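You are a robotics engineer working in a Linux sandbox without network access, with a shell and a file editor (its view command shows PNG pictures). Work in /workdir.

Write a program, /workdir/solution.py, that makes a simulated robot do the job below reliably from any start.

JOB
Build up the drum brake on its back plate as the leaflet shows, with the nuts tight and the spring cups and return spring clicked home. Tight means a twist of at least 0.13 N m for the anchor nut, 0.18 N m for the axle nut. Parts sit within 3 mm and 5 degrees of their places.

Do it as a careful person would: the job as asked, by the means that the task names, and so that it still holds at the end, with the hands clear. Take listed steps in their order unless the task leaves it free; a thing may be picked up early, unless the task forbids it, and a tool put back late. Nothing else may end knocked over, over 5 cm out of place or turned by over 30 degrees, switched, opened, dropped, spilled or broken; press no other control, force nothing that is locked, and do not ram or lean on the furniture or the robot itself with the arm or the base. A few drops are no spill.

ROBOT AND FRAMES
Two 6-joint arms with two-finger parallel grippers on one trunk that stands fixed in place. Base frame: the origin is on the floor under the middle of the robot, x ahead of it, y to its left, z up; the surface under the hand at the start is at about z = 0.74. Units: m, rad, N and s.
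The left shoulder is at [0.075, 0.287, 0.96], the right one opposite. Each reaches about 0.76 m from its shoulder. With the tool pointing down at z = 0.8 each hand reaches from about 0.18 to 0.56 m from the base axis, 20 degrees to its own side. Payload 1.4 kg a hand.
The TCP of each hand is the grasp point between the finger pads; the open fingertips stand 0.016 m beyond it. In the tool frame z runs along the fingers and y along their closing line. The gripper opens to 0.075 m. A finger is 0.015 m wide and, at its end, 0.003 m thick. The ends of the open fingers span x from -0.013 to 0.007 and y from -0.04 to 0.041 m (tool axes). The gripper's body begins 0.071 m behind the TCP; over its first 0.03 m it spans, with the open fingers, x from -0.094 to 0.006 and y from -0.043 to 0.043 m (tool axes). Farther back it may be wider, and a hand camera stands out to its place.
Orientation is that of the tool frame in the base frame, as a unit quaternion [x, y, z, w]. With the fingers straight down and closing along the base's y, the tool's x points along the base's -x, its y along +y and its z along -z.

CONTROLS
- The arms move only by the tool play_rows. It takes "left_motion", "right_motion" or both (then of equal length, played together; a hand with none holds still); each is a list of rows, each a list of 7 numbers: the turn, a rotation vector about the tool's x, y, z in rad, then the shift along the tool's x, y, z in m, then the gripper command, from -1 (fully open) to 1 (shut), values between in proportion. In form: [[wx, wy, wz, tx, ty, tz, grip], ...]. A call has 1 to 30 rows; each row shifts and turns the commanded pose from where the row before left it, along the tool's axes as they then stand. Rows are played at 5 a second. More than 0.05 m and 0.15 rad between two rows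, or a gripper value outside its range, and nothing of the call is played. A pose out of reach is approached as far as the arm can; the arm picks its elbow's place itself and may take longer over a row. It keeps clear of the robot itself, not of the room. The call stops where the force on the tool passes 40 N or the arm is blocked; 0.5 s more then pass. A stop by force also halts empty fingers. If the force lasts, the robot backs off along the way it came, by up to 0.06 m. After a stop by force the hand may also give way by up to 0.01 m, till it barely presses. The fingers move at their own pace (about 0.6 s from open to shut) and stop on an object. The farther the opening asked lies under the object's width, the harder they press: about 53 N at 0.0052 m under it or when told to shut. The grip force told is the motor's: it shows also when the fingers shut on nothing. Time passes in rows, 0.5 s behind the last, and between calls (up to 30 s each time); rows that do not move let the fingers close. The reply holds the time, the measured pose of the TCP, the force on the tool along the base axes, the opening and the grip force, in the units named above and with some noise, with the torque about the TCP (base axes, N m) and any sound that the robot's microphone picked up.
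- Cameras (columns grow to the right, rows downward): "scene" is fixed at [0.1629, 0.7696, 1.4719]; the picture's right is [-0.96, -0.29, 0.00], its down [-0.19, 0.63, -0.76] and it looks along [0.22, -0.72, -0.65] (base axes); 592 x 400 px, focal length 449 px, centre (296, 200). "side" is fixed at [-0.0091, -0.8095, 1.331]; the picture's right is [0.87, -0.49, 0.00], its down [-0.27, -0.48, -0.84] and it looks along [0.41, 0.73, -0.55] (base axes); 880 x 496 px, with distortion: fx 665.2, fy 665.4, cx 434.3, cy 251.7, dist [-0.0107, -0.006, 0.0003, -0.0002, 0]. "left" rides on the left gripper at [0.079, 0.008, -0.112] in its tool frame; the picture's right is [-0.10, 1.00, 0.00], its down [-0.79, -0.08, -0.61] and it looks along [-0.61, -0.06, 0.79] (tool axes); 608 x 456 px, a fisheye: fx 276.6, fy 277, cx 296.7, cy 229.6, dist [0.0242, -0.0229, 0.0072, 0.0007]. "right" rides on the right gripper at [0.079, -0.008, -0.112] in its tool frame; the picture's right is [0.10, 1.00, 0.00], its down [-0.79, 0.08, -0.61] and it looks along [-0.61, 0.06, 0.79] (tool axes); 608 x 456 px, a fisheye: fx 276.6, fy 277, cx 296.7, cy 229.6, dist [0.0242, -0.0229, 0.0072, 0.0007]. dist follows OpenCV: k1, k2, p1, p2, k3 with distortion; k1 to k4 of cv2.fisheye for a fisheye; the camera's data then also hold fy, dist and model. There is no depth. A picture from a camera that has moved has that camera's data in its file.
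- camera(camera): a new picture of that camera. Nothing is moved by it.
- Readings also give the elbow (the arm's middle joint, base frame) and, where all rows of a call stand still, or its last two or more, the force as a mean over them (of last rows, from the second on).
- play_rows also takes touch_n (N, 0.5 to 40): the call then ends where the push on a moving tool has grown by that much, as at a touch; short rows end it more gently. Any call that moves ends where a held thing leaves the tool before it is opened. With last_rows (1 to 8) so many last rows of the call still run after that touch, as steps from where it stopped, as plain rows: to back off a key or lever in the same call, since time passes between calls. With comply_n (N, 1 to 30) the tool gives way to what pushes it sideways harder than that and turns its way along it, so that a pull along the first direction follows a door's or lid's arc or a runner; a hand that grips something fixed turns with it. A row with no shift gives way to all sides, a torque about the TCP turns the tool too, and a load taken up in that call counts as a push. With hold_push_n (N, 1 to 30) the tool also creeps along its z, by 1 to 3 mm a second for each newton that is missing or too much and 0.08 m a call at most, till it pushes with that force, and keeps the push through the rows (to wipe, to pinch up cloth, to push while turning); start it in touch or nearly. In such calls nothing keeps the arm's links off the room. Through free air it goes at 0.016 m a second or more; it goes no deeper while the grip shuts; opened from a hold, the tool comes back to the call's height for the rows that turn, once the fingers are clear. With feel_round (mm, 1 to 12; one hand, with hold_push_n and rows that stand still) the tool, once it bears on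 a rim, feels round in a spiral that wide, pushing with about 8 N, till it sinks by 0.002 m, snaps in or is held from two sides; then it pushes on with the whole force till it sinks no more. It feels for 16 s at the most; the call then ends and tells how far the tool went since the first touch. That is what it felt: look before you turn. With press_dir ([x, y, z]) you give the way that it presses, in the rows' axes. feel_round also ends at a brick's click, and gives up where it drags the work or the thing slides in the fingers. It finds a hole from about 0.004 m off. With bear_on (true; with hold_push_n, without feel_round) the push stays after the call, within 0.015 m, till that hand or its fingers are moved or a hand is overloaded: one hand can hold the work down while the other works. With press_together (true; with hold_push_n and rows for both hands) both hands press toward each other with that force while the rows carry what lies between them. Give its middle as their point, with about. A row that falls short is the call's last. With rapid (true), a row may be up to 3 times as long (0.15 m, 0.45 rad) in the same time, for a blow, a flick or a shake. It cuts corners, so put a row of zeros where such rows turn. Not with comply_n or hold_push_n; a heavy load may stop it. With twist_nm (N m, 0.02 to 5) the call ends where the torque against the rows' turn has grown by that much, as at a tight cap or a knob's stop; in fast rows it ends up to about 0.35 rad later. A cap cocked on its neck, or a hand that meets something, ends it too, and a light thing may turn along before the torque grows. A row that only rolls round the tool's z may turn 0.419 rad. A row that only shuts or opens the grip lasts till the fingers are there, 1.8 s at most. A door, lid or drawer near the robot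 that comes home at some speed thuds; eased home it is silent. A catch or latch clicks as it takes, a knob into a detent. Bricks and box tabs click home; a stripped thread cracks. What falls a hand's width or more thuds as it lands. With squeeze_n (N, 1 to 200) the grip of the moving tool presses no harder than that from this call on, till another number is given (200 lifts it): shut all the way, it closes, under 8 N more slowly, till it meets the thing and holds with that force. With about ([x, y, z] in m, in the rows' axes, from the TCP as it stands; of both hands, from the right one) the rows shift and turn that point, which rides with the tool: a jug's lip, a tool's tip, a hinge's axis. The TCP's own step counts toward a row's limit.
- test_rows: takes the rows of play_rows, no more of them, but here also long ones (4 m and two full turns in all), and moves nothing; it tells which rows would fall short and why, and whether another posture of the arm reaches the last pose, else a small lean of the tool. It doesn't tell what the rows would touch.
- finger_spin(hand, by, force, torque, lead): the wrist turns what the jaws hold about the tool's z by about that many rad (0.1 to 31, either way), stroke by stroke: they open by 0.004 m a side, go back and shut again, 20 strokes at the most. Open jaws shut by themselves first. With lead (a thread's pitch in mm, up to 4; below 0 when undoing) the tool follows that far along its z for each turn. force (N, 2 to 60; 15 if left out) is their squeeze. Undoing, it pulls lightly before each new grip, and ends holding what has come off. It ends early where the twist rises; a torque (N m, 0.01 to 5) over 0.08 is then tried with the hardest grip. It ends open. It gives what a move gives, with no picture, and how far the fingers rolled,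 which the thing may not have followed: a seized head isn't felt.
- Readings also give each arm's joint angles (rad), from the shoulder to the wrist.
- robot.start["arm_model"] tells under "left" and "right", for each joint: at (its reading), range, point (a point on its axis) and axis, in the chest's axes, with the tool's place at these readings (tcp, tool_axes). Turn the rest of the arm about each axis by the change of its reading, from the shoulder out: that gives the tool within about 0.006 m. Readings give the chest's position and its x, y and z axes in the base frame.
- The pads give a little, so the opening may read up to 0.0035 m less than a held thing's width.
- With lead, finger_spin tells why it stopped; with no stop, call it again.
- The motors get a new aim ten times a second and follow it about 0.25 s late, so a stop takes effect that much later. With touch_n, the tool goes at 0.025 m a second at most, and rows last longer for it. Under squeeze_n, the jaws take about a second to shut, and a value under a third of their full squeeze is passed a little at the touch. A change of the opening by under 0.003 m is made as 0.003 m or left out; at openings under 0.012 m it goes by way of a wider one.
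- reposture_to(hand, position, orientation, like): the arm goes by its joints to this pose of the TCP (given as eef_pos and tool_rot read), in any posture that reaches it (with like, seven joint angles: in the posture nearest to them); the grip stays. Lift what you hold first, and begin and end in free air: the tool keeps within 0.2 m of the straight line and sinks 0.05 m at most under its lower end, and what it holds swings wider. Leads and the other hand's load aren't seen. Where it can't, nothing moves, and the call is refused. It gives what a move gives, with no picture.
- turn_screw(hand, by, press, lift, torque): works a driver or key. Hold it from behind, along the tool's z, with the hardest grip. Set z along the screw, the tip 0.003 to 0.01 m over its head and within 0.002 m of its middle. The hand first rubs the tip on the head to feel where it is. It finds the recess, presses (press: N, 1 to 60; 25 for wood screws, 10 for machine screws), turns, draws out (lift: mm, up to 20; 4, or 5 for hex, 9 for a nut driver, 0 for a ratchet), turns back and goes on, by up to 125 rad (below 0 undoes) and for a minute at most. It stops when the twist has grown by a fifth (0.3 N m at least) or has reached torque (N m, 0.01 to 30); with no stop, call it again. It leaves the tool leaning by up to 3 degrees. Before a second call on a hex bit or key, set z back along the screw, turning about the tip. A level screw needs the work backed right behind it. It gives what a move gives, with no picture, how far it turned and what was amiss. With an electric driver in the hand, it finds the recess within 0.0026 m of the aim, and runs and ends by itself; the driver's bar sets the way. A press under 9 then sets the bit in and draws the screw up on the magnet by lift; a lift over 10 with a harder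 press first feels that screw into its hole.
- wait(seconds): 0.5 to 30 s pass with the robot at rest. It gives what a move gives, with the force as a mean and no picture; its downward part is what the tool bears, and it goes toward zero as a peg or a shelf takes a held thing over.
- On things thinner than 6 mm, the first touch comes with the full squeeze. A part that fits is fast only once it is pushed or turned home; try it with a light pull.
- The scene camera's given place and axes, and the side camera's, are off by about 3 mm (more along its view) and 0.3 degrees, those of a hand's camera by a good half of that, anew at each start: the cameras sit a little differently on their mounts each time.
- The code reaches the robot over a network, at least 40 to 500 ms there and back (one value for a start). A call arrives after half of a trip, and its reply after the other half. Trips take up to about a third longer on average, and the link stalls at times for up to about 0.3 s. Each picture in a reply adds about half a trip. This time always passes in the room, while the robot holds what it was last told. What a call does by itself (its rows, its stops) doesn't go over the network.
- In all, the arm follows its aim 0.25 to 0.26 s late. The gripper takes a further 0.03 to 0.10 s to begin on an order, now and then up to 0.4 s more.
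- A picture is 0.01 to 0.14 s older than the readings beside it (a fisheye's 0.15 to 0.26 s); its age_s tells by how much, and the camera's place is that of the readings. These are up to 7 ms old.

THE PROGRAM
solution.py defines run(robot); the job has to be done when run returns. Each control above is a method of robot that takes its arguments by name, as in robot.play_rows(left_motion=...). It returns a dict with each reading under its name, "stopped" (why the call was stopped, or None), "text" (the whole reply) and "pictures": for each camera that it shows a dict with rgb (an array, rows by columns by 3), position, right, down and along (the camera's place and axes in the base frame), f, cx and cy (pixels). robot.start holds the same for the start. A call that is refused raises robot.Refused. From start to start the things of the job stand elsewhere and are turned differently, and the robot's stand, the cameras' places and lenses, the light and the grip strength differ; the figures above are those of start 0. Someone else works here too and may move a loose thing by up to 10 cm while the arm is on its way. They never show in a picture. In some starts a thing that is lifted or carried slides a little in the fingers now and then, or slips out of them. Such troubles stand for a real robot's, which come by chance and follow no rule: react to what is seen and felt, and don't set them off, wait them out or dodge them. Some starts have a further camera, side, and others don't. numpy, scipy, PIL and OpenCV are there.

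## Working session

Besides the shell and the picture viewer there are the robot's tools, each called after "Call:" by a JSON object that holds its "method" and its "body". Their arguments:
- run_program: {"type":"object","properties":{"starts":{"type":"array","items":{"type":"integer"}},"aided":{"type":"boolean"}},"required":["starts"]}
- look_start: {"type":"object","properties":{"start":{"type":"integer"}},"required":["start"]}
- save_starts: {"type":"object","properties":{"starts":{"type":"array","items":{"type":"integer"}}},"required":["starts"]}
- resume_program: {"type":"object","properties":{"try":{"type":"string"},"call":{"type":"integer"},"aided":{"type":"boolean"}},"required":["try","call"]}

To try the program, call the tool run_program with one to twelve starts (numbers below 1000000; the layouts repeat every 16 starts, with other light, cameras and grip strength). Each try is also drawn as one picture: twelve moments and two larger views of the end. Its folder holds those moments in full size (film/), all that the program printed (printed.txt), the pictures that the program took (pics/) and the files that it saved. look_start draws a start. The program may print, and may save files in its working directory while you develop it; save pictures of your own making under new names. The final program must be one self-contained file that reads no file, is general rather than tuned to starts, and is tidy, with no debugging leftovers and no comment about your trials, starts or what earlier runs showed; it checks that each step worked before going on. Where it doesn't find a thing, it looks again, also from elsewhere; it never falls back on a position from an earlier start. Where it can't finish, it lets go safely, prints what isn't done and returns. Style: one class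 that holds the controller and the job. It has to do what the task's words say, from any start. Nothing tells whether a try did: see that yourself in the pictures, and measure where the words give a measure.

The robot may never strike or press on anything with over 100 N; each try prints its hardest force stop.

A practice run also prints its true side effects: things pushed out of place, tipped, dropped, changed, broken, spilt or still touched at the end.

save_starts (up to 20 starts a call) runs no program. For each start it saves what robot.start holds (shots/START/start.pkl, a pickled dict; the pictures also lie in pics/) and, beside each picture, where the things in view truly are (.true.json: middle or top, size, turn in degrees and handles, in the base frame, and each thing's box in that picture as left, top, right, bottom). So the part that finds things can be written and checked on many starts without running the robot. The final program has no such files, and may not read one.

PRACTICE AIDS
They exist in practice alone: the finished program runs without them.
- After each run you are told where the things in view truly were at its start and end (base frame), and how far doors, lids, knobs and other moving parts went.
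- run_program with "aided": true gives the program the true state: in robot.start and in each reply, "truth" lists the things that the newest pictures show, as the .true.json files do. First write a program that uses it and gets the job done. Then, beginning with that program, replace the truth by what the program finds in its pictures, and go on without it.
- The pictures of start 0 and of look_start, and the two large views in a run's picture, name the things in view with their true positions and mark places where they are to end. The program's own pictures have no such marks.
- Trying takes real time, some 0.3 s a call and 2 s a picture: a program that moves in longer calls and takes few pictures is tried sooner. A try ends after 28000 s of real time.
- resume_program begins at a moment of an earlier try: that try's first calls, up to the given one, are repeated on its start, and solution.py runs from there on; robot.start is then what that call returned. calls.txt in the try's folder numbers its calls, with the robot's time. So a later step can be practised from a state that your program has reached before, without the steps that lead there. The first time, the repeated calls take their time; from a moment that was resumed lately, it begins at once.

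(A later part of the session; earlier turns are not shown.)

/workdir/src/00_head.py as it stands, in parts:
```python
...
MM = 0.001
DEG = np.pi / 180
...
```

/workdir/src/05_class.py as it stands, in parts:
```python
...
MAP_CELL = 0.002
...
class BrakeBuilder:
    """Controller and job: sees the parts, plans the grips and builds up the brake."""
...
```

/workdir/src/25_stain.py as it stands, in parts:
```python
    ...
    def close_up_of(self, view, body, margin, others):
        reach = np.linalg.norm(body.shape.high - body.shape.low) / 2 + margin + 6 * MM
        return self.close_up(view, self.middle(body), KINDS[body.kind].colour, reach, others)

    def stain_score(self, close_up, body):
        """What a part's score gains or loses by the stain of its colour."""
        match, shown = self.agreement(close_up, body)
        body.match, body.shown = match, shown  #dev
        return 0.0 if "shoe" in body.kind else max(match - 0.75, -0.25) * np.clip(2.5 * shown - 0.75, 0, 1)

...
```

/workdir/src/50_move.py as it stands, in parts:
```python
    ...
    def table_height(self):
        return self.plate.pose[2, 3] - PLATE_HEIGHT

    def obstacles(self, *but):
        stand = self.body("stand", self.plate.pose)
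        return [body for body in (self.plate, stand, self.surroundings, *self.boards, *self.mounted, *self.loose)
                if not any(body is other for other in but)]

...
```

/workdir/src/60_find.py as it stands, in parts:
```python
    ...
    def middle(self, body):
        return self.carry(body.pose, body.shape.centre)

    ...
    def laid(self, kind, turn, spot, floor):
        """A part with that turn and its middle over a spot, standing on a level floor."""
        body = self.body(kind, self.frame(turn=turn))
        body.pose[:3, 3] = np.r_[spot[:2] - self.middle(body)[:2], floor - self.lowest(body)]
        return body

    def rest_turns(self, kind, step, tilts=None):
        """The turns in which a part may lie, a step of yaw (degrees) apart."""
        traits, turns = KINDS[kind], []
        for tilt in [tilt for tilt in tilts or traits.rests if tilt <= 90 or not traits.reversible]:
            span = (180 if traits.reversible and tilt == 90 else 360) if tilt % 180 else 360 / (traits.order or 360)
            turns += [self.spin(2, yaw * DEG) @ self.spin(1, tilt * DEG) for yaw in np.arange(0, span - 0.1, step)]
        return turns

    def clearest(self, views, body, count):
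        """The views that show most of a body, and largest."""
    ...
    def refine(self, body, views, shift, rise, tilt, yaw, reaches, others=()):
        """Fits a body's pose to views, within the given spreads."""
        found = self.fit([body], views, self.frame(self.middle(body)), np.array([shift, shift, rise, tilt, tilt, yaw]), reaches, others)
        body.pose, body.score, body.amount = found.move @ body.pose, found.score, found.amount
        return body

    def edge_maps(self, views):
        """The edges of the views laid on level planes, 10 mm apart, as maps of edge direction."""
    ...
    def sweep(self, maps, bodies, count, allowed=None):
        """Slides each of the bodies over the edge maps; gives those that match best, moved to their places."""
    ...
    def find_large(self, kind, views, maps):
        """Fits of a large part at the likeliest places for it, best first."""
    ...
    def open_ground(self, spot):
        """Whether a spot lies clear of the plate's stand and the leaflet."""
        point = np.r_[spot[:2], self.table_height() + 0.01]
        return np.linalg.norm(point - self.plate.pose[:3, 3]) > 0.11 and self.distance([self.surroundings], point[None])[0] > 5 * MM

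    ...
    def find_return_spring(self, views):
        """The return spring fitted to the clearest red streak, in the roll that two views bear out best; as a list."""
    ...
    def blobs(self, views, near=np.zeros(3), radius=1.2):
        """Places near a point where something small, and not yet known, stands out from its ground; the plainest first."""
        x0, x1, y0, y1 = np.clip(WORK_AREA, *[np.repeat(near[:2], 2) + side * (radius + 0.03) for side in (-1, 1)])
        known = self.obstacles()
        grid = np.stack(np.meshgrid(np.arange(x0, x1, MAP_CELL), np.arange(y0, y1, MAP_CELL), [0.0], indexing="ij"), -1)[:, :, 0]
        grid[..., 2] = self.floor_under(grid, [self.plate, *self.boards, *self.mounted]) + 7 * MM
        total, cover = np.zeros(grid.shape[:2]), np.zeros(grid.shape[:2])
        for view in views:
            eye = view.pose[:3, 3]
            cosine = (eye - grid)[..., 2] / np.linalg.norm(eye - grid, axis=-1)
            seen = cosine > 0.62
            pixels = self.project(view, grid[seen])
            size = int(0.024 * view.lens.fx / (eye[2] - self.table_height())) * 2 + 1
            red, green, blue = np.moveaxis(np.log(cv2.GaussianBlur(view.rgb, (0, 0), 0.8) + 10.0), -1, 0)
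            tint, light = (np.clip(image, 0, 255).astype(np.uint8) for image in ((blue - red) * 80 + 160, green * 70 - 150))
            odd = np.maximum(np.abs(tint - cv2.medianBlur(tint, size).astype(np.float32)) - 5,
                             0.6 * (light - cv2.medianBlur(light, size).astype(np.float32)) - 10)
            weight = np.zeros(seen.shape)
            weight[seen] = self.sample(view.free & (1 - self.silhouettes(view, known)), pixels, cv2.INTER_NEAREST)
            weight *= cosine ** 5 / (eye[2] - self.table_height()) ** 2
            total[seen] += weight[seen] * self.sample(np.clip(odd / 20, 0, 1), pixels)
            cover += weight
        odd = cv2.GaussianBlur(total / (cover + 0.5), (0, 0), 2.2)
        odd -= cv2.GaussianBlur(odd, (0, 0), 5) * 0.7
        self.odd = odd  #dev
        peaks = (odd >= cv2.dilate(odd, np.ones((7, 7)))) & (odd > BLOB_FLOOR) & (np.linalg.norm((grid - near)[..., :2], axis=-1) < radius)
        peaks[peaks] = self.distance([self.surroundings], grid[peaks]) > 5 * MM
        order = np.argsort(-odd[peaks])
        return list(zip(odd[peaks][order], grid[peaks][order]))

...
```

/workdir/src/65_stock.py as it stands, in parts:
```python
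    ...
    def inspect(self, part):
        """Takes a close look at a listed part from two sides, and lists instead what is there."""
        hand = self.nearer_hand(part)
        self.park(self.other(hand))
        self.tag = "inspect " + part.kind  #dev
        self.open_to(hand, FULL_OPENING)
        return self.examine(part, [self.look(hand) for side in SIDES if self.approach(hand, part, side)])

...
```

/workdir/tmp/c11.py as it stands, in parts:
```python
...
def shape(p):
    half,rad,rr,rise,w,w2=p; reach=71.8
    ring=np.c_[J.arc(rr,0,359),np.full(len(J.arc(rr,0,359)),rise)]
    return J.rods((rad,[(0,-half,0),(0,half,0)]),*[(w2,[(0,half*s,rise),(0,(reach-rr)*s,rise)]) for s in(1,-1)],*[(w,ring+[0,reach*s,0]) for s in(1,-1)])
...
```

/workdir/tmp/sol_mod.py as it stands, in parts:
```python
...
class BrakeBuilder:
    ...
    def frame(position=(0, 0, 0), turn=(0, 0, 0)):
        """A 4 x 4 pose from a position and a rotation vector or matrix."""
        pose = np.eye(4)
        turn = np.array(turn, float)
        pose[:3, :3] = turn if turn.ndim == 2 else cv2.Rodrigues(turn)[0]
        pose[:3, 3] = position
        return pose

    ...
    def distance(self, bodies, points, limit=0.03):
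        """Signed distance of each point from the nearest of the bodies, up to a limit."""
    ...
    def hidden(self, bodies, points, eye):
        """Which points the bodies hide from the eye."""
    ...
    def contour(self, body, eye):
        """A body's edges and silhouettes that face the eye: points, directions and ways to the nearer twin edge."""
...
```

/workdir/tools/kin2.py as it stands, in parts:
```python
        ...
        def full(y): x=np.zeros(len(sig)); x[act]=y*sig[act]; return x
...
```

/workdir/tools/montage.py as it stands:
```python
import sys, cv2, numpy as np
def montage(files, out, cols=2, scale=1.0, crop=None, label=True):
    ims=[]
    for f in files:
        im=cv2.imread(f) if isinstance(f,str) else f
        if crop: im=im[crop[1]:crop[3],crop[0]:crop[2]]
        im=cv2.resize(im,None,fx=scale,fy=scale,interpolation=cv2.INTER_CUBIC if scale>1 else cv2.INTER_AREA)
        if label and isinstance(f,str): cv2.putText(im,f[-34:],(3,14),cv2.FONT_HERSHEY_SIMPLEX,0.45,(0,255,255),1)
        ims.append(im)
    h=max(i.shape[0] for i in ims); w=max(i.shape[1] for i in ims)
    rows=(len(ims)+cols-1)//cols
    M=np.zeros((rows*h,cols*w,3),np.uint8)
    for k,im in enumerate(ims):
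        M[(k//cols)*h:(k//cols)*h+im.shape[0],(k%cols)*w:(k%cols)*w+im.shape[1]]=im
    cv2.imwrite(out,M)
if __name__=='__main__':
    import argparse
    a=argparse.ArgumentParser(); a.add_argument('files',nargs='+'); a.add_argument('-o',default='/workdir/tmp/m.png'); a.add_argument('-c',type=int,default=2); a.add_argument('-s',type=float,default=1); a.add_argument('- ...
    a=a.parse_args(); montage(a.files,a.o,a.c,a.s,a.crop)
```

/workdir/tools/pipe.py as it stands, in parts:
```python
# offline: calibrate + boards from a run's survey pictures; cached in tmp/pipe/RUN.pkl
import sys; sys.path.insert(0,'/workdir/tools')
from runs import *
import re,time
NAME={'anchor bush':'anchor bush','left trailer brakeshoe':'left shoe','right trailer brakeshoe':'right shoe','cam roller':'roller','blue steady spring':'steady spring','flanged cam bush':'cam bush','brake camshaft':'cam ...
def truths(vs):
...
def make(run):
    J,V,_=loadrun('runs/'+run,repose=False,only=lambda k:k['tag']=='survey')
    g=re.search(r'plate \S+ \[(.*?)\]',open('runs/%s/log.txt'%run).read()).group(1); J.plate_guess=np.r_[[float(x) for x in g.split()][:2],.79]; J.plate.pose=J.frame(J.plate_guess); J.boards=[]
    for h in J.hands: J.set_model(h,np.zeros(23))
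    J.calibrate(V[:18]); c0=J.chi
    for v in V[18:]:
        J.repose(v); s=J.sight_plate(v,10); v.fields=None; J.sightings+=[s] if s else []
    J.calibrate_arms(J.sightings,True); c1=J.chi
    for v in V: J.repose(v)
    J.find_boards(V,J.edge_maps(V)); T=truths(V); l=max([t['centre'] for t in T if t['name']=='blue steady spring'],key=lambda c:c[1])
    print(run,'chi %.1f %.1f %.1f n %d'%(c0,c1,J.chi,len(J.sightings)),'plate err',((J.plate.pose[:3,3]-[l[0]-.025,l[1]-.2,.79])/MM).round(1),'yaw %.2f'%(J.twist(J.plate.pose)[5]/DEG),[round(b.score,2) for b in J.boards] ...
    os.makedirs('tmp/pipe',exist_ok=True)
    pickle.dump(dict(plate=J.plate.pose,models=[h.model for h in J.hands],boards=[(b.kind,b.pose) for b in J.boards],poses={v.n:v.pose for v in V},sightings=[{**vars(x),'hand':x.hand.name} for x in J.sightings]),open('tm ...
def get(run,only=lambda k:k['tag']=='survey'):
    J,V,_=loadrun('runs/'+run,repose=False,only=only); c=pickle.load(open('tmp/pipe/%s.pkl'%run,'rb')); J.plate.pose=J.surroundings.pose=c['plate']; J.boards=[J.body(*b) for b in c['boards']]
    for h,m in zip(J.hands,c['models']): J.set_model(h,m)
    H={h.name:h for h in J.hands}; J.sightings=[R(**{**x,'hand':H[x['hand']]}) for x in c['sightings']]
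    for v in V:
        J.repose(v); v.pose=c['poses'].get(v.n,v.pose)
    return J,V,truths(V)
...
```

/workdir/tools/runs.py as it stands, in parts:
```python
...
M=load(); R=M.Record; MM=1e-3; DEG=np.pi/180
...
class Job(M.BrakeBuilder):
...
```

View /workdir/tmp/m.png

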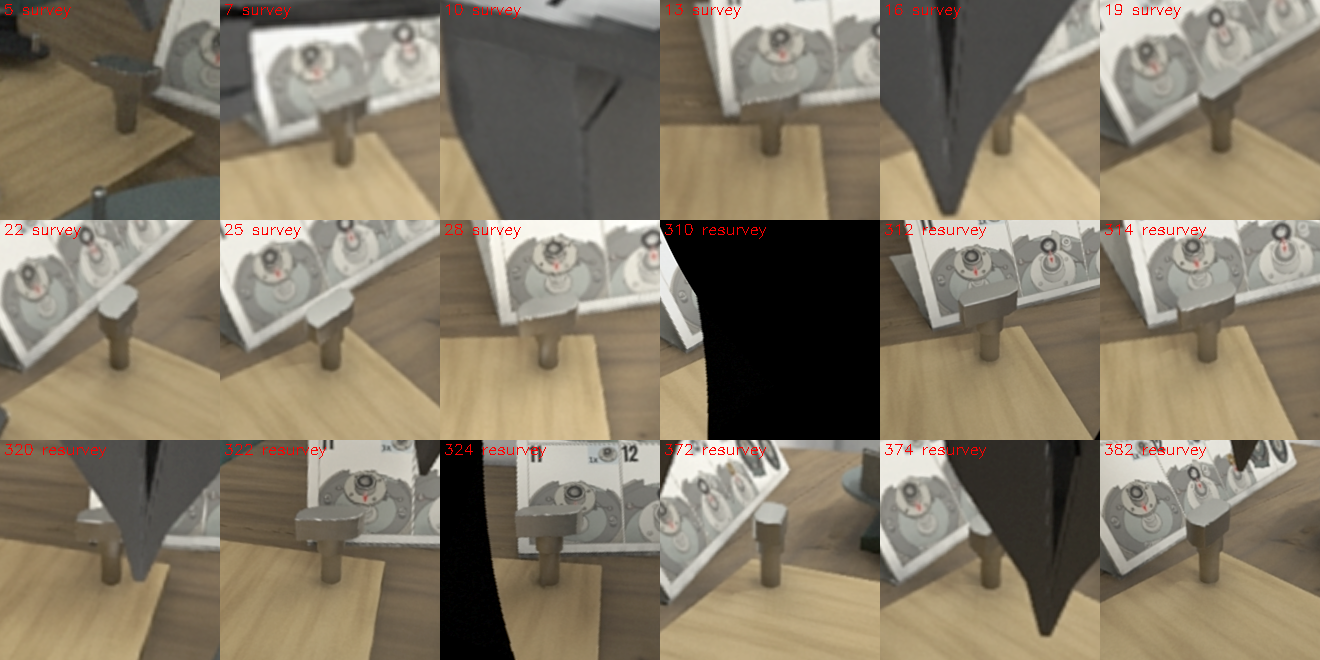

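```bash
cd /workdir; export OMP_NUM_THREADS=1 OPENBLAS_NUM_THREADS=1; cat tools/dev.py | head -30; cat > tmp/k1.py <<'E'
import sys; sys.path.insert(0,'/workdir/tools')
from pipe import *
run=sys.argv[1]
if not os.path.exists('tmp/pipe/%s.pkl'%run): make(run)
J,V,T=get(run); c=[t for t in T if t['name']=='brake camshaft'][0]['centre']; print(c)
maps=J.edge_maps(V)
for floor in (0,1):
    for tilts in (None,(0,)):
        trials=[J.laid('camshaft',turn,np.zeros(2),J.table_height()+floor*M.BOARD_HEIGHT) for turn in J.rest_turns('camshaft',5,tilts)]
        B=J.sweep(maps,trials,200,J.open_ground); d=np.array([np.linalg.norm((J.middle(b)-c)[:2]) for b in B]); print(floor,tilts,[(i,round(d[i]*1000)) for i in np.flatnonzero(d<.02)])
im=np.hstack([np.hypot(*np.moveaxis(m,-1,0))[200:340,300:450] for m in maps]); cv2.imwrite('tmp/m.png',cv2.resize(np.clip(im*600,0,255).astype(np.uint8)[::-1],None,fx=1.5,fy=1.5))
E
time python tmp/k1.py 021_start90
```

```text
import sys,glob,os,pickle,json
sys.path.insert(0,'/workdir/tools')
import numpy as np, cv2
from montage import montage
np.set_printoptions(precision=3,suppress=True,linewidth=200)
def source():
    fs=sorted(glob.glob('/workdir/src/[0-9]*.py')); return ''.join(open(f).read() for f in fs)
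def load():
    import types; p='/tmp/sol_mod_%d.py'%os.getpid(); open(p,'w').write(source()); m=types.ModuleType('sol_mod'); sys.modules['sol_mod']=m
    exec(compile(source(),p,'exec'),m.__dict__); return m
def pic(path):
    c=json.load(open(path.replace('.png','.json'))); c['rgb']=cv2.imread(path)[:,:,::-1].copy(); return c
def overlay(J,view,bodies,others=(),s=3,crop=None,gamma=0.8,size=None):
    e=J.visible_edges(view,bodies,others)
    if crop is None:
        if len(e.pixels)==0: crop=(0,0,608,300)
        elif size: c=((e.pixels.min(0)+e.pixels.max(0))/2).astype(int); crop=(max(0,c[0]-size//2),max(0,c[1]-size//2),max(0,c[0]-size//2)+size,max(0,c[1]-size//2)+size)
        else: a=np.maximum(e.pixels.min(0)-10,0).astype(int); b=(e.pixels.max(0)+10).astype(int); crop=(*a,*b)
    im=view.rgb[crop[1]:crop[3],crop[0]:crop[2],::-1]; im=(255*(im/255.)**gamma).astype(np.uint8)
    im=cv2.resize(im,None,fx=s,fy=s,interpolation=cv2.INTER_CUBIC)
    if len(e.pixels):
        sup=J.edge_support(view,e)[0]
        for p,k in zip(e.pixels,sup):
            q=((p-crop[:2]+0.5)*s-0.5); cv2.circle(im,tuple(np.round(q*16).astype(int)),12,(0,255,0) if k>0.4 else (0,0,255),-1,cv2.LINE_AA,4)
    return im
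021_start90 chi 1.8 1.9 3.6 n 26 plate err [15.9  1.4  1. ] yaw -0.05 [np.float64(0.31), np.float64(0.28)] [-14.5 278.  -10.1]
[0.674, 0.116, 0.777]
0 None []
0 (0,) []
1 None []
1 (0,) []
real	0m33.189s
user	0m32.517s
sys	0m0.859s
```

```bash
cd /workdir; export OMP_NUM_THREADS=1 OPENBLAS_NUM_THREADS=1; grep -n -A8 "surroundings" src/15_shapes.py | cut -c1-220; cat >> tmp/k1.py <<'E'
print(J.open_ground(np.array(c)), J.distance([J.surroundings], np.array([[c[0],c[1],.75]])))
B=J.sweep(maps,trials,200); d=np.array([np.linalg.norm((J.middle(b)-c)[:2]) for b in B]); print([(i,round(d[i]*1000)) for i in np.flatnonzero(d<.03)])
E
python tmp/k1.py 021_start90
```

```text
37:            "surroundings": shape(*[prism(box(168 + 0.57 * z, 420, -226, 230), z - 50, z - 20) for z in range(0, 280, 30)],
38-                                  *[prism(arc(radius, at=(62, 580)), z - 50, z - 25) for z, radius in RAG_HEAP]),
39-            "patch": shape(prism(box(-90, 90, -90, 90), -38, -37)),
40-            "left board": shape(slab, tube(30.7, 0, 16, 15.3, CAMSHAFT_HOLDER), tube(36, 0, 7, 21, (-83.2, 88.5)),
41-                                *[prism(box(-150.4, -126.4, y - 10, y + 10), 0, 16) for y in (-72.5, 72.5)],
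42-                                *[prism(box(-97, -66, y - 3, y + 3), 0, 8) for y in (-55, -75)]),
43-            "right board": shape(slab, *[prism(box(-125, -94, y - 2, y + 2), 0, 8) for y in (52, 76)]),
44-            "anchor bush": shape(tube(17, 0, 19, 11.4)),
45-            "cam bush": shape(tube(18.4, 0, 12.7, 14.7), tube(28, 12.7, 21, 14.7)),
[0.674, 0.116, 0.777]
0 None []
0 (0,) []
1 None []
1 (0,) []
True [0.03]
[]
```

View /workdir/tmp/m.png

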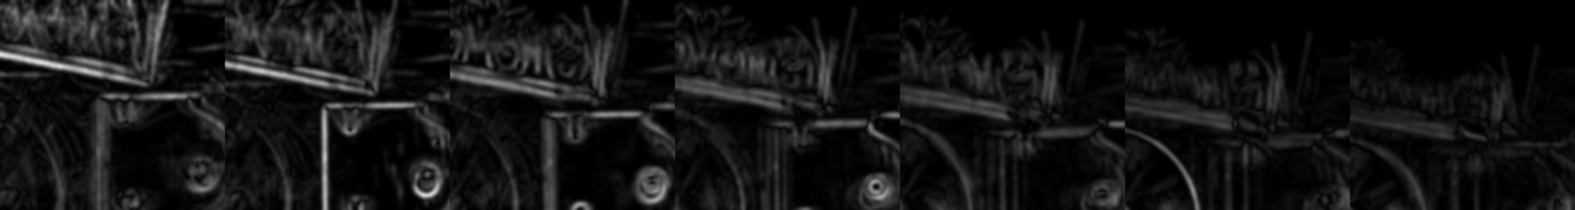

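```bash
cd /workdir; export OMP_NUM_THREADS=1 OPENBLAS_NUM_THREADS=1; ls tmp/pipe/*.pkl | tr '\n' ' '; cat src/25_stain*; grep -n "def contour" -A22 src/*.py | cut -d- -f3- 
```

```text
tmp/pipe/016_start22.pkl tmp/pipe/016_start26.pkl tmp/pipe/016_start27.pkl tmp/pipe/016_start31.pkl tmp/pipe/017_start32.pkl tmp/pipe/017_start33.pkl tmp/pipe/017_start34.pkl tmp/pipe/017_start35.pkl tmp/pipe/017_start36.pkl tmp/pipe/017_start37.pkl tmp/pipe/017_start39.pkl tmp/pipe/017_start40.pkl tmp/pipe/017_start41.pkl tmp/pipe/017_start44.pkl tmp/pipe/017_start45.pkl tmp/pipe/017_start46.pkl tmp/pipe/021_start90.pkl 
    # ------------------------------------------------------------------ colour stains

    def close_up(self, view, spot, colour, reach, others):
        """A straightened piece of a view round a spot: how far each cell is stained with a colour, and which cells are free.

        No cell is free that other things cover; for grey, none that has anything but wood behind it."""
        eye, cell = view.pose[:3, 3], max(0.6 * MM, reach / 110)
        half, ahead = int(reach / cell), (spot - eye) / np.linalg.norm(spot - eye)
        right = np.cross(view.pose[:3, 1], ahead) / np.linalg.norm(np.cross(view.pose[:3, 1], ahead))
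        pose, focus = self.frame(eye, np.c_[right, np.cross(ahead, right), ahead]), np.linalg.norm(spot - eye) / cell
        rays = np.stack(np.meshgrid(*[np.arange(-half, half + 1.0)] * 2, focus), -1)[:, :, 0] @ pose[:3, :3].T
        pixels, few = self.project(view, eye + rays), rays[::4, ::4]
        ends = eye + few * ((self.table_height() - eye[2]) / np.minimum(few[..., 2:], -0.05 * focus) if colour == "grey" else 0.9 * cell)
        covered = self.hidden([body for body in others if "board" not in body.kind], ends.reshape(-1, 3), eye).reshape(ends.shape[:2])
        off_table = (self.carry(self.inverse(self.surroundings.pose), ends)[..., :2] < np.multiply(TABLE_EDGES, MM)).any(-1)
        covered = (covered | off_table & (colour == "grey")).astype(np.uint8)
        free = self.sample(view.free, pixels, cv2.INTER_NEAREST) & 1 - cv2.resize(cv2.dilate(covered, np.ones((2, 2))), rays.shape[:2])
        more, less, floor, full, halo = STAINS[colour]
        logs = np.log(cv2.GaussianBlur(self.sample(view.rgb, pixels).astype(np.float32), (0, 0), 0.8) + 5)
        tint = logs[..., more] - logs[..., less]
        wood = np.percentile(tint[free > 0], 30 if colour == "grey" else 70) if free.any() else 0
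        return Record(pose=pose, focus=focus, half=half, cell=cell, colour=colour, halo=halo * MM / cell, free=free.astype(np.float32),
                      stain=np.clip((tint - wood - floor) / full, 0, 1).astype(np.float32) * free)

    def paint(self, close_up, body):
        """How a body would stain a close-up; a grey face stains it the less, the more it mirrors the wood."""
        image, local = np.zeros(np.multiply(close_up.free.shape, 2), np.uint8), self.inverse(close_up.pose) @ body.pose
        eye, sky = self.inverse(local)[:3, 3], body.pose[2, :3]

        def fill(faces, shades):
            points = self.carry(local, faces)
            cells = points[..., :2] / np.maximum(points[..., 2:], 0.02) * close_up.focus + close_up.half
            for corners, shade in zip(np.round(cells * 32 + 8).astype(np.int32), np.broadcast_to(shades, len(faces))):
                cv2.fillConvexPoly(image, corners, 255 * (float(shade) if close_up.colour == "grey" else 1), shift=4)

        def sheen(normals):
            sight = eye / np.linalg.norm(eye)
            return np.interp(2 * (normals @ sight) * (normals @ sky) - sight @ sky, *SHEEN)

        for prism in sorted(body.shape.prisms, key=lambda prism: -abs(2 * eye[2] - prism.low - prism.high)):
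            levels = sorted((prism.low, prism.high), key=lambda level: abs(level - eye[2]))
            near, far = ([np.c_[loop, np.full(len(loop), level)] for loop in prism.loops] for level in levels)
            sides = np.stack([near[0], np.roll(near[0], -1, 0), np.roll(far[0], -1, 0), far[0]], 1)
            normals = (sides[:, 1] - sides[:, 0])[:, [1, 0, 2]] * [1, -1, 0]
            normals /= np.linalg.norm(normals, axis=1, keepdims=True)
            facing = ((eye - near[0]) * normals).sum(1) > 0
            fill(sides[facing], sheen(normals[facing]))
            if not prism.low < eye[2] < prism.high:
                fill(near[:1], sheen(UP * np.sign(eye[2] - prism.low)))
                for hole in near[1:]:
                    fill([hole], 0.8 if prism.high - prism.low > 6 * MM else 0.2)
        if not body.shape.prisms:
            balls, along = body.shape.balls[:, :3], body.shape.directions * 0.75 * MM
            aside = np.cross(along, eye - balls)
            aside *= body.shape.balls[:, 3:] / np.linalg.norm(aside, axis=1, keepdims=True)
            fill(balls[:, None] + np.stack([aside + along, aside - along, -aside - along, along - aside], 1), 1)
            fill(np.array([np.insert(self.arc(COIL_RADIUS), 1, COIL_END * side, axis=1) for side in SIDES]) * MM, 1)
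        return cv2.resize(image, close_up.free.shape, interpolation=cv2.INTER_AREA).astype(np.float32) / 255

    @staticmethod
    def halo(close_up, painted):
        """The cells in and near a painted body."""
        return (cv2.distanceTransform((painted < 0.1).astype(np.uint8), cv2.DIST_L2, 3) < close_up.halo).astype(np.float32)

    def agreement(self, close_up, body):
        """How well a body fills the stain round it (0 to 1), and what share of it is free to be seen."""
        painted = self.paint(close_up, body)
        shown, stain = painted * close_up.free, close_up.stain * self.halo(close_up, painted)
        return 2 * (shown * stain).sum() / ((shown ** 2 + stain ** 2).sum() + 1), shown.sum() / (painted.sum() + 1)

    def close_up_of(self, view, body, margin, others):
        reach = np.linalg.norm(body.shape.high - body.shape.low) / 2 + margin + 6 * MM
        return self.close_up(view, self.middle(body), KINDS[body.kind].colour, reach, others)

    def stain_score(self, close_up, body):
        """What a part's score gains or loses by the stain of its colour."""
        match, shown = self.agreement(close_up, body)
        body.match, body.shown = match, shown  #dev
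        return 0.0 if "shoe" in body.kind else max(match - 0.75, -0.25) * np.clip(2.5 * shown - 0.75, 0, 1)

    def slide(self, close_up, body, span):
        """Moves a body over its level, within a span, to where it fills a stain best; gives how well."""
        painted, cells = self.paint(close_up, body), int(span / close_up.cell)
        halo = self.halo(close_up, painted)
        x, y, width, height = cv2.boundingRect(halo.astype(np.uint8))
        if not width:
            return 0.0
        stain, free = (np.pad(image, cells)[y:y + height + 2 * cells, x:x + width + 2 * cells] for image in (close_up.stain, close_up.free))
        shared, seen, shown = (cv2.matchTemplate(image, kernel[y:y + height, x:x + width], cv2.TM_CCORR)
                               for image, kernel in ((stain, painted), (stain ** 2, halo), (0.8 * free + 0.2, painted ** 2)))
        _, match, _, where = cv2.minMaxLoc(2 * shared / (seen + shown + 1))
        middle = self.middle(body)
        moved = middle + close_up.pose[:3, :2] @ np.subtract(where, cells) * close_up.cell
        body.pose = self.frame(self.along_sight(close_up, moved, middle[2]) - middle) @ body.pose
        return match

    def align(self, close_up, body, spread, pivot=None, blurs=(4, 2.5, 1.5, 1.5)):
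        """Moves a body about a pivot, within its spreads of shift and turn, until it fills a stain; gives how well."""
        pivot = self.frame(self.middle(body)) if pivot is None else pivot
        local, state, loose = self.inverse(pivot) @ body.pose, np.zeros(6), np.flatnonzero(spread)
        points = self.carry(local, body.shape.balls[:, :3])
        steps = 1.5 * close_up.cell / np.r_[1, 1, 1, [np.linalg.norm(np.cross(axis, points), axis=1).max() for axis in np.eye(3)]]
        prior = np.diag(np.asarray(spread, float)[loose] ** -2)
        for blur in blurs:
            trials = state + np.vstack([np.zeros(6), np.diag(steps)[loose]])
            paints = [self.paint(close_up, Record(shape=body.shape, pose=pivot @ self.frame(at[:3], at[3:]) @ local)) for at in trials]
            near = self.halo(close_up, paints[0]) * close_up.free
            misses = np.array([cv2.GaussianBlur((painted - close_up.stain) * near, (0, 0), blur)[near > 0] for painted in paints]) / blur
            slopes = (misses[1:] - misses[0]) / steps[loose, None]
            state[loose] -= np.linalg.solve(slopes @ slopes.T + prior, slopes @ misses[0] + prior @ state[loose])
        body.pose = pivot @ self.frame(state[:3], state[3:]) @ local
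        return self.agreement(close_up, body)[0]

    def home_in(self, body, view, span, rise, tilt, others):
        """A loose part fitted to a view within a span, led by its stain or, where that fails, by its edges alone."""
        close_up, fits = self.close_up_of(view, body, span, others), []
        yaw = 0.15 if KINDS[body.kind].order or abs(body.pose[2, 2]) < 0.99 else 0
        for by_stain in (True, False)["shoe" in body.kind:]:
            fit = self.body(body.kind, body.pose.copy())
            if by_stain and self.slide(close_up, fit, span) < 0.4:
                continue
            if by_stain and body.kind == "return spring":
                fit.score = self.align(close_up, fit, (rise, rise, rise, 0.1, tilt, 0.1), fit.pose, (4, 3, 2, 1.5, 1.2)) - 0.45
                return fit
            if by_stain:
                self.align(close_up, fit, (3 * MM, 3 * MM, 0, tilt, tilt, yaw), blurs=(3, 2, 1.5))
            else:
                self.snap(fit, view, span)
            self.refine(fit, [view], 2 * MM, rise, tilt, yaw, (1.5, 1.2, 0.8) if by_stain else (3, 2, 1.2, 0.8), others)
            fit.edge = fit.score  #dev
            fit.score += self.stain_score(close_up, fit)
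            fits.append(fit)
            if fit.score > 0.25:
                break
        return max(fits, key=lambda fit: fit.score)
src/10_geom.py:145:    def contour(self, body, eye):
        """A body's edges and silhouettes that face the eye: points, directions and ways to the nearer twin edge."""
        shape, turn = body.shape, body.pose[:3, :3].T
        local = self.carry(self.inverse(body.pose), eye)
        if not shape.prisms:
            aside = np.cross(shape.directions, local - shape.balls[:, :3])
            aside *= shape.balls[:, 3:] / np.linalg.norm(aside, axis=1, keepdims=True)
            points = np.vstack([shape.balls[:, :3] + aside, shape.balls[:, :3] - aside])
            return self.carry(body.pose, points), np.tile(shape.directions @ turn, (2, 1)), np.zeros_like(points)
        sight = local[:2] - shape.middles
        facing = sight[:, 0] * shape.along[:, 1] > sight[:, 1] * shape.along[:, 0]
        points, directions, twins = [], [], []
        for level, exposed in ((0, local[2] < shape.spans[:, 0]), (1, local[2] > shape.spans[:, 1])):
            seen = np.flatnonzero(facing | exposed)
            twins.append(np.outer((shape.spans[seen, 1 - level] - shape.spans[seen, level]) * ~exposed[seen], UP))
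            points.append(np.c_[shape.middles[seen], shape.spans[seen, level]])
            directions.append(np.c_[shape.along[seen], np.zeros(len(seen))])
        for index in np.flatnonzero(facing != facing[shape.follows]):
            low, high = shape.spans[index]
            count = max(1, int((high - low) / (1.5 * MM)))
            heights = low + (np.arange(count) + 0.5) * (high - low) / count
            points.append(np.c_[np.tile(shape.ends[index], (count, 1)), heights])
            directions.append(np.tile(UP, (count, 1)))
```

```bash
cd /workdir; export OMP_NUM_THREADS=1 OPENBLAS_NUM_THREADS=1; cat > tmp/k2.py <<'E'
import sys; sys.path.insert(0,'/workdir/tools')
from pipe import *
UP=M.UP; MAP_CELL=M.MAP_CELL
def sweep(self, maps, bodies, count, allowed=None, sight=-UP, share=.15):
        x0, _, y0, _ = M.WORK_AREA
        best, which = np.full(maps[0].shape[:2], -1.0, np.float32), np.zeros(maps[0].shape[:2], int)
        for number, body in enumerate(bodies):
            middle = self.middle(body)
            points, directions, _ = self.contour(body, middle - sight * 50)
            courses = (directions + directions[:, 2:] * sight)[:, :2] @ [1, 1j]
            shown = ~self.hidden([body], points, middle - sight * 50) & (np.abs(courses) > 0.86)
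            votes = np.exp(2j * np.angle(courses)) / shown.sum()
            cells = np.round((points - middle)[:, :2] / MAP_CELL).astype(int)
            levels = np.clip(np.round((points[:, 2] - self.table_height()) / (10 * MM)), 0, 6).astype(int)
            half, total = np.abs(cells).max(0), 0
            for level in np.flatnonzero(np.bincount(levels[shown]) > share * shown.sum()):
                kernel, chosen = np.zeros((*(2 * half + 1), 2), np.float32), shown & (levels == level)
                np.add.at(kernel, tuple((cells[chosen] + half).T), np.c_[votes.real, votes.imag][chosen])
                total = total + cv2.matchTemplate(np.pad(maps[level], [half[[0, 0]], half[[1, 1]], (0, 0)]), kernel, cv2.TM_CCORR)
            which[total > best] = number
            best = np.maximum(best, total)
        peaks = np.argwhere(best >= cv2.dilate(best, np.ones((9, 9))))
        peaks = [peak for peak in peaks[np.argsort(-best[tuple(peaks.T)])] if allowed is None or allowed(peak * MAP_CELL + [x0, y0])]
        found = []
        for peak in peaks[:count]:
            body = bodies[which[tuple(peak)]]
            found.append(self.body(body.kind, self.frame((*(peak * MAP_CELL + [x0, y0] - self.middle(body)[:2]), 0)) @ body.pose))
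        return found
for run in sys.argv[1:]:
    J,V,T=get(run); t=[t for t in T if t['name']=='brake camshaft'][0]; c=t['centre']; print(run,c,t.get('turn'),t.get('tilt'))
    maps=J.edge_maps(V); fl=int(c[2]>.772)
    for sight,share in ((-UP,.15),(np.array([1,0,-1.]),.03)):
        trials=[J.laid('camshaft',turn,np.zeros(2),J.table_height()+fl*M.BOARD_HEIGHT) for turn in J.rest_turns('camshaft',10)]
        B=sweep(J,maps,trials,200,J.open_ground,sight,share); d=np.array([np.linalg.norm((J.middle(b)-c)[:2]) for b in B]); print('  ',[(int(i),round(d[i]*1000)) for i in np.flatnonzero(d<.02)])
    for yaw in (0,13,30):
        body=J.laid('camshaft',(0,0,yaw*DEG),np.array(c),J.table_height()+fl*M.BOARD_HEIGHT); chosen=J.clearest(V,body,4)
        for reaches in ((7,5,3),(3,2,1.2,.8)): J.refine(body,chosen,8*MM,10*MM,.08,.08,reaches,J.obstacles())
        print('  fit',round(body.score,2),[round(J.stain_score(J.close_up_of(v,body,0,J.obstacles()),body),2) for v in chosen[:2]],J.middle(body))
E
time python tmp/k2.py 021_start90 016_start26 017_start39
```

```text
021_start90 [0.674, 0.116, 0.777] None 0
   []
   [(120, 20)]
  fit 0.3 [np.float32(-0.0), np.float32(-0.0)] [0.675 0.115 0.778]
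  fit 0.3 [np.float32(-0.0), np.float32(-0.0)] [0.675 0.115 0.778]
  fit 0.3 [np.float32(-0.0), np.float32(-0.0)] [0.675 0.115 0.778]
016_start26 [0.674, 0.116, 0.777] None 0
   [(195, 16)]
   [(117, 18), (191, 2)]
  fit 0.29 [np.float32(-0.0), np.float32(-0.01)] [0.675 0.116 0.777]
  fit 0.28 [np.float32(-0.0), np.float32(-0.01)] [0.675 0.116 0.777]
  fit 0.28 [np.float32(-0.0), np.float32(-0.01)] [0.675 0.116 0.777]
017_start39 [0.343, -0.045, 0.765] None 0
   [(0, 1)]
   [(8, 1)]
  fit -0.01 [np.float32(-0.08), np.float32(-0.13)] [ 0.343 -0.045  0.766]
  fit -0.01 [np.float32(-0.11), np.float32(-0.15)] [ 0.342 -0.046  0.765]
  fit -0.03 [np.float32(-0.08), np.float32(-0.15)] [ 0.342 -0.045  0.766]
real	0m27.155s
user	0m26.939s
sys	0m0.220s
```

```bash
cd /workdir; for r in runs/*start26 runs/*start42 runs/*start58 runs/*start74; do echo $r; grep -E "RESULT 5|(stock|inspected) camshaft|stock .*\[0\.6[5-9][0-9]* 0\.1[01]" $r/log.txt | cut -d' ' -f1,4- | cut -c1-170| head -5; done; grep -n "def best_shifts" -A24 src/20_vision.py | cut -d- -f2-
```

```text
runs/016_start26
runs/*start42
runs/018_start58
51 stock camshaft [0.6264 -0.4969 0.7551] 86.7 {'camshaft': 0.08}
51 stock camshaft [0.3028 -0.4293 0.7499] 89 {'camshaft': 0.09, 'anchor nut': -0.11, 'cup': -0.08, 'roller': -0.07}
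runs/019_start58
runs/*start74
147:    def best_shifts(self, view, edges, span, count=1):
        """The shifts in pixels, within a span, at which the edges match the picture best."""
        step = max(1.0, span / 14)
        line = np.arange(-span, span + 0.1, step)
        shifts = np.stack(np.meshgrid(line, line), -1)
        scores = (self.edge_support(view, edges, shifts.reshape(-1, 2), 0.7 * step) @ edges.weights).reshape(len(line), -1)
        peaks = np.argwhere(scores >= cv2.dilate(scores, np.ones((3, 3))))
        peaks = sorted(map(tuple, peaks), key=lambda peak: -scores[peak])[:count]
        return [(scores[peak], shifts[peak]) for peak in peaks]
grep: runs/*start42/log.txt: No such file or directory
grep: runs/*start74/log.txt: No such file or directory
```

```bash
cd /workdir; export OMP_NUM_THREADS=1 OPENBLAS_NUM_THREADS=1; cat > tmp/k3.py <<'E'
import sys; sys.path.insert(0,'/workdir/tools')
from pipe import *
import inspect,textwrap
src=textwrap.dedent(inspect.getsource(M.BrakeBuilder.blobs))
src2=src.replace("0.6 * (light - cv2.medianBlur(light, size).astype(np.float32)) - 10)","0.6 * np.abs(light - cv2.medianBlur(light, size).astype(np.float32)) - 10)")
ns=dict(vars(M)); exec(src2,ns); Job.blobs2=ns['blobs']
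ims=[]
for run in sys.argv[1:]:
    J,V,T=get(run); t=[t for t in T if t['name']=='brake camshaft'][0]; c=np.array(t['centre']); print(run,c)
    J.loose=[]; maps=J.edge_maps(V)
    for k in ('left shoe','right shoe','hub','link'): J.loose.append(J.find_large(k,V,maps)[0])
    J.loose+=J.find_return_spring(V)
    for f in (J.blobs,J.blobs2):
        B=f(V); d=np.array([np.linalg.norm((b[1]-c)[:2]) for b in B]); print('  ',len(B),[(int(i),round(d[i]*1000),round(B[i][0],2)) for i in np.flatnonzero(d<.03)])
        ims.append(np.clip(J.odd*500,0,255).astype(np.uint8)[::-1,::-1])
cv2.imwrite('tmp/m.png',np.vstack([np.hstack(ims[i:i+2]) for i in range(0,len(ims),2)]))
E
time python tmp/k3.py 021_start90 016_start26
```

```text
021_start90 [0.674 0.116 0.777]
   30 []
   70 [(22, 3, np.float64(0.4))]
016_start26 [0.674 0.116 0.777]
   27 []
   65 [(23, 4, np.float64(0.32)), (54, 24, np.float64(0.17))]
real	0m38.781s
user	0m38.697s
sys	0m0.180s
```

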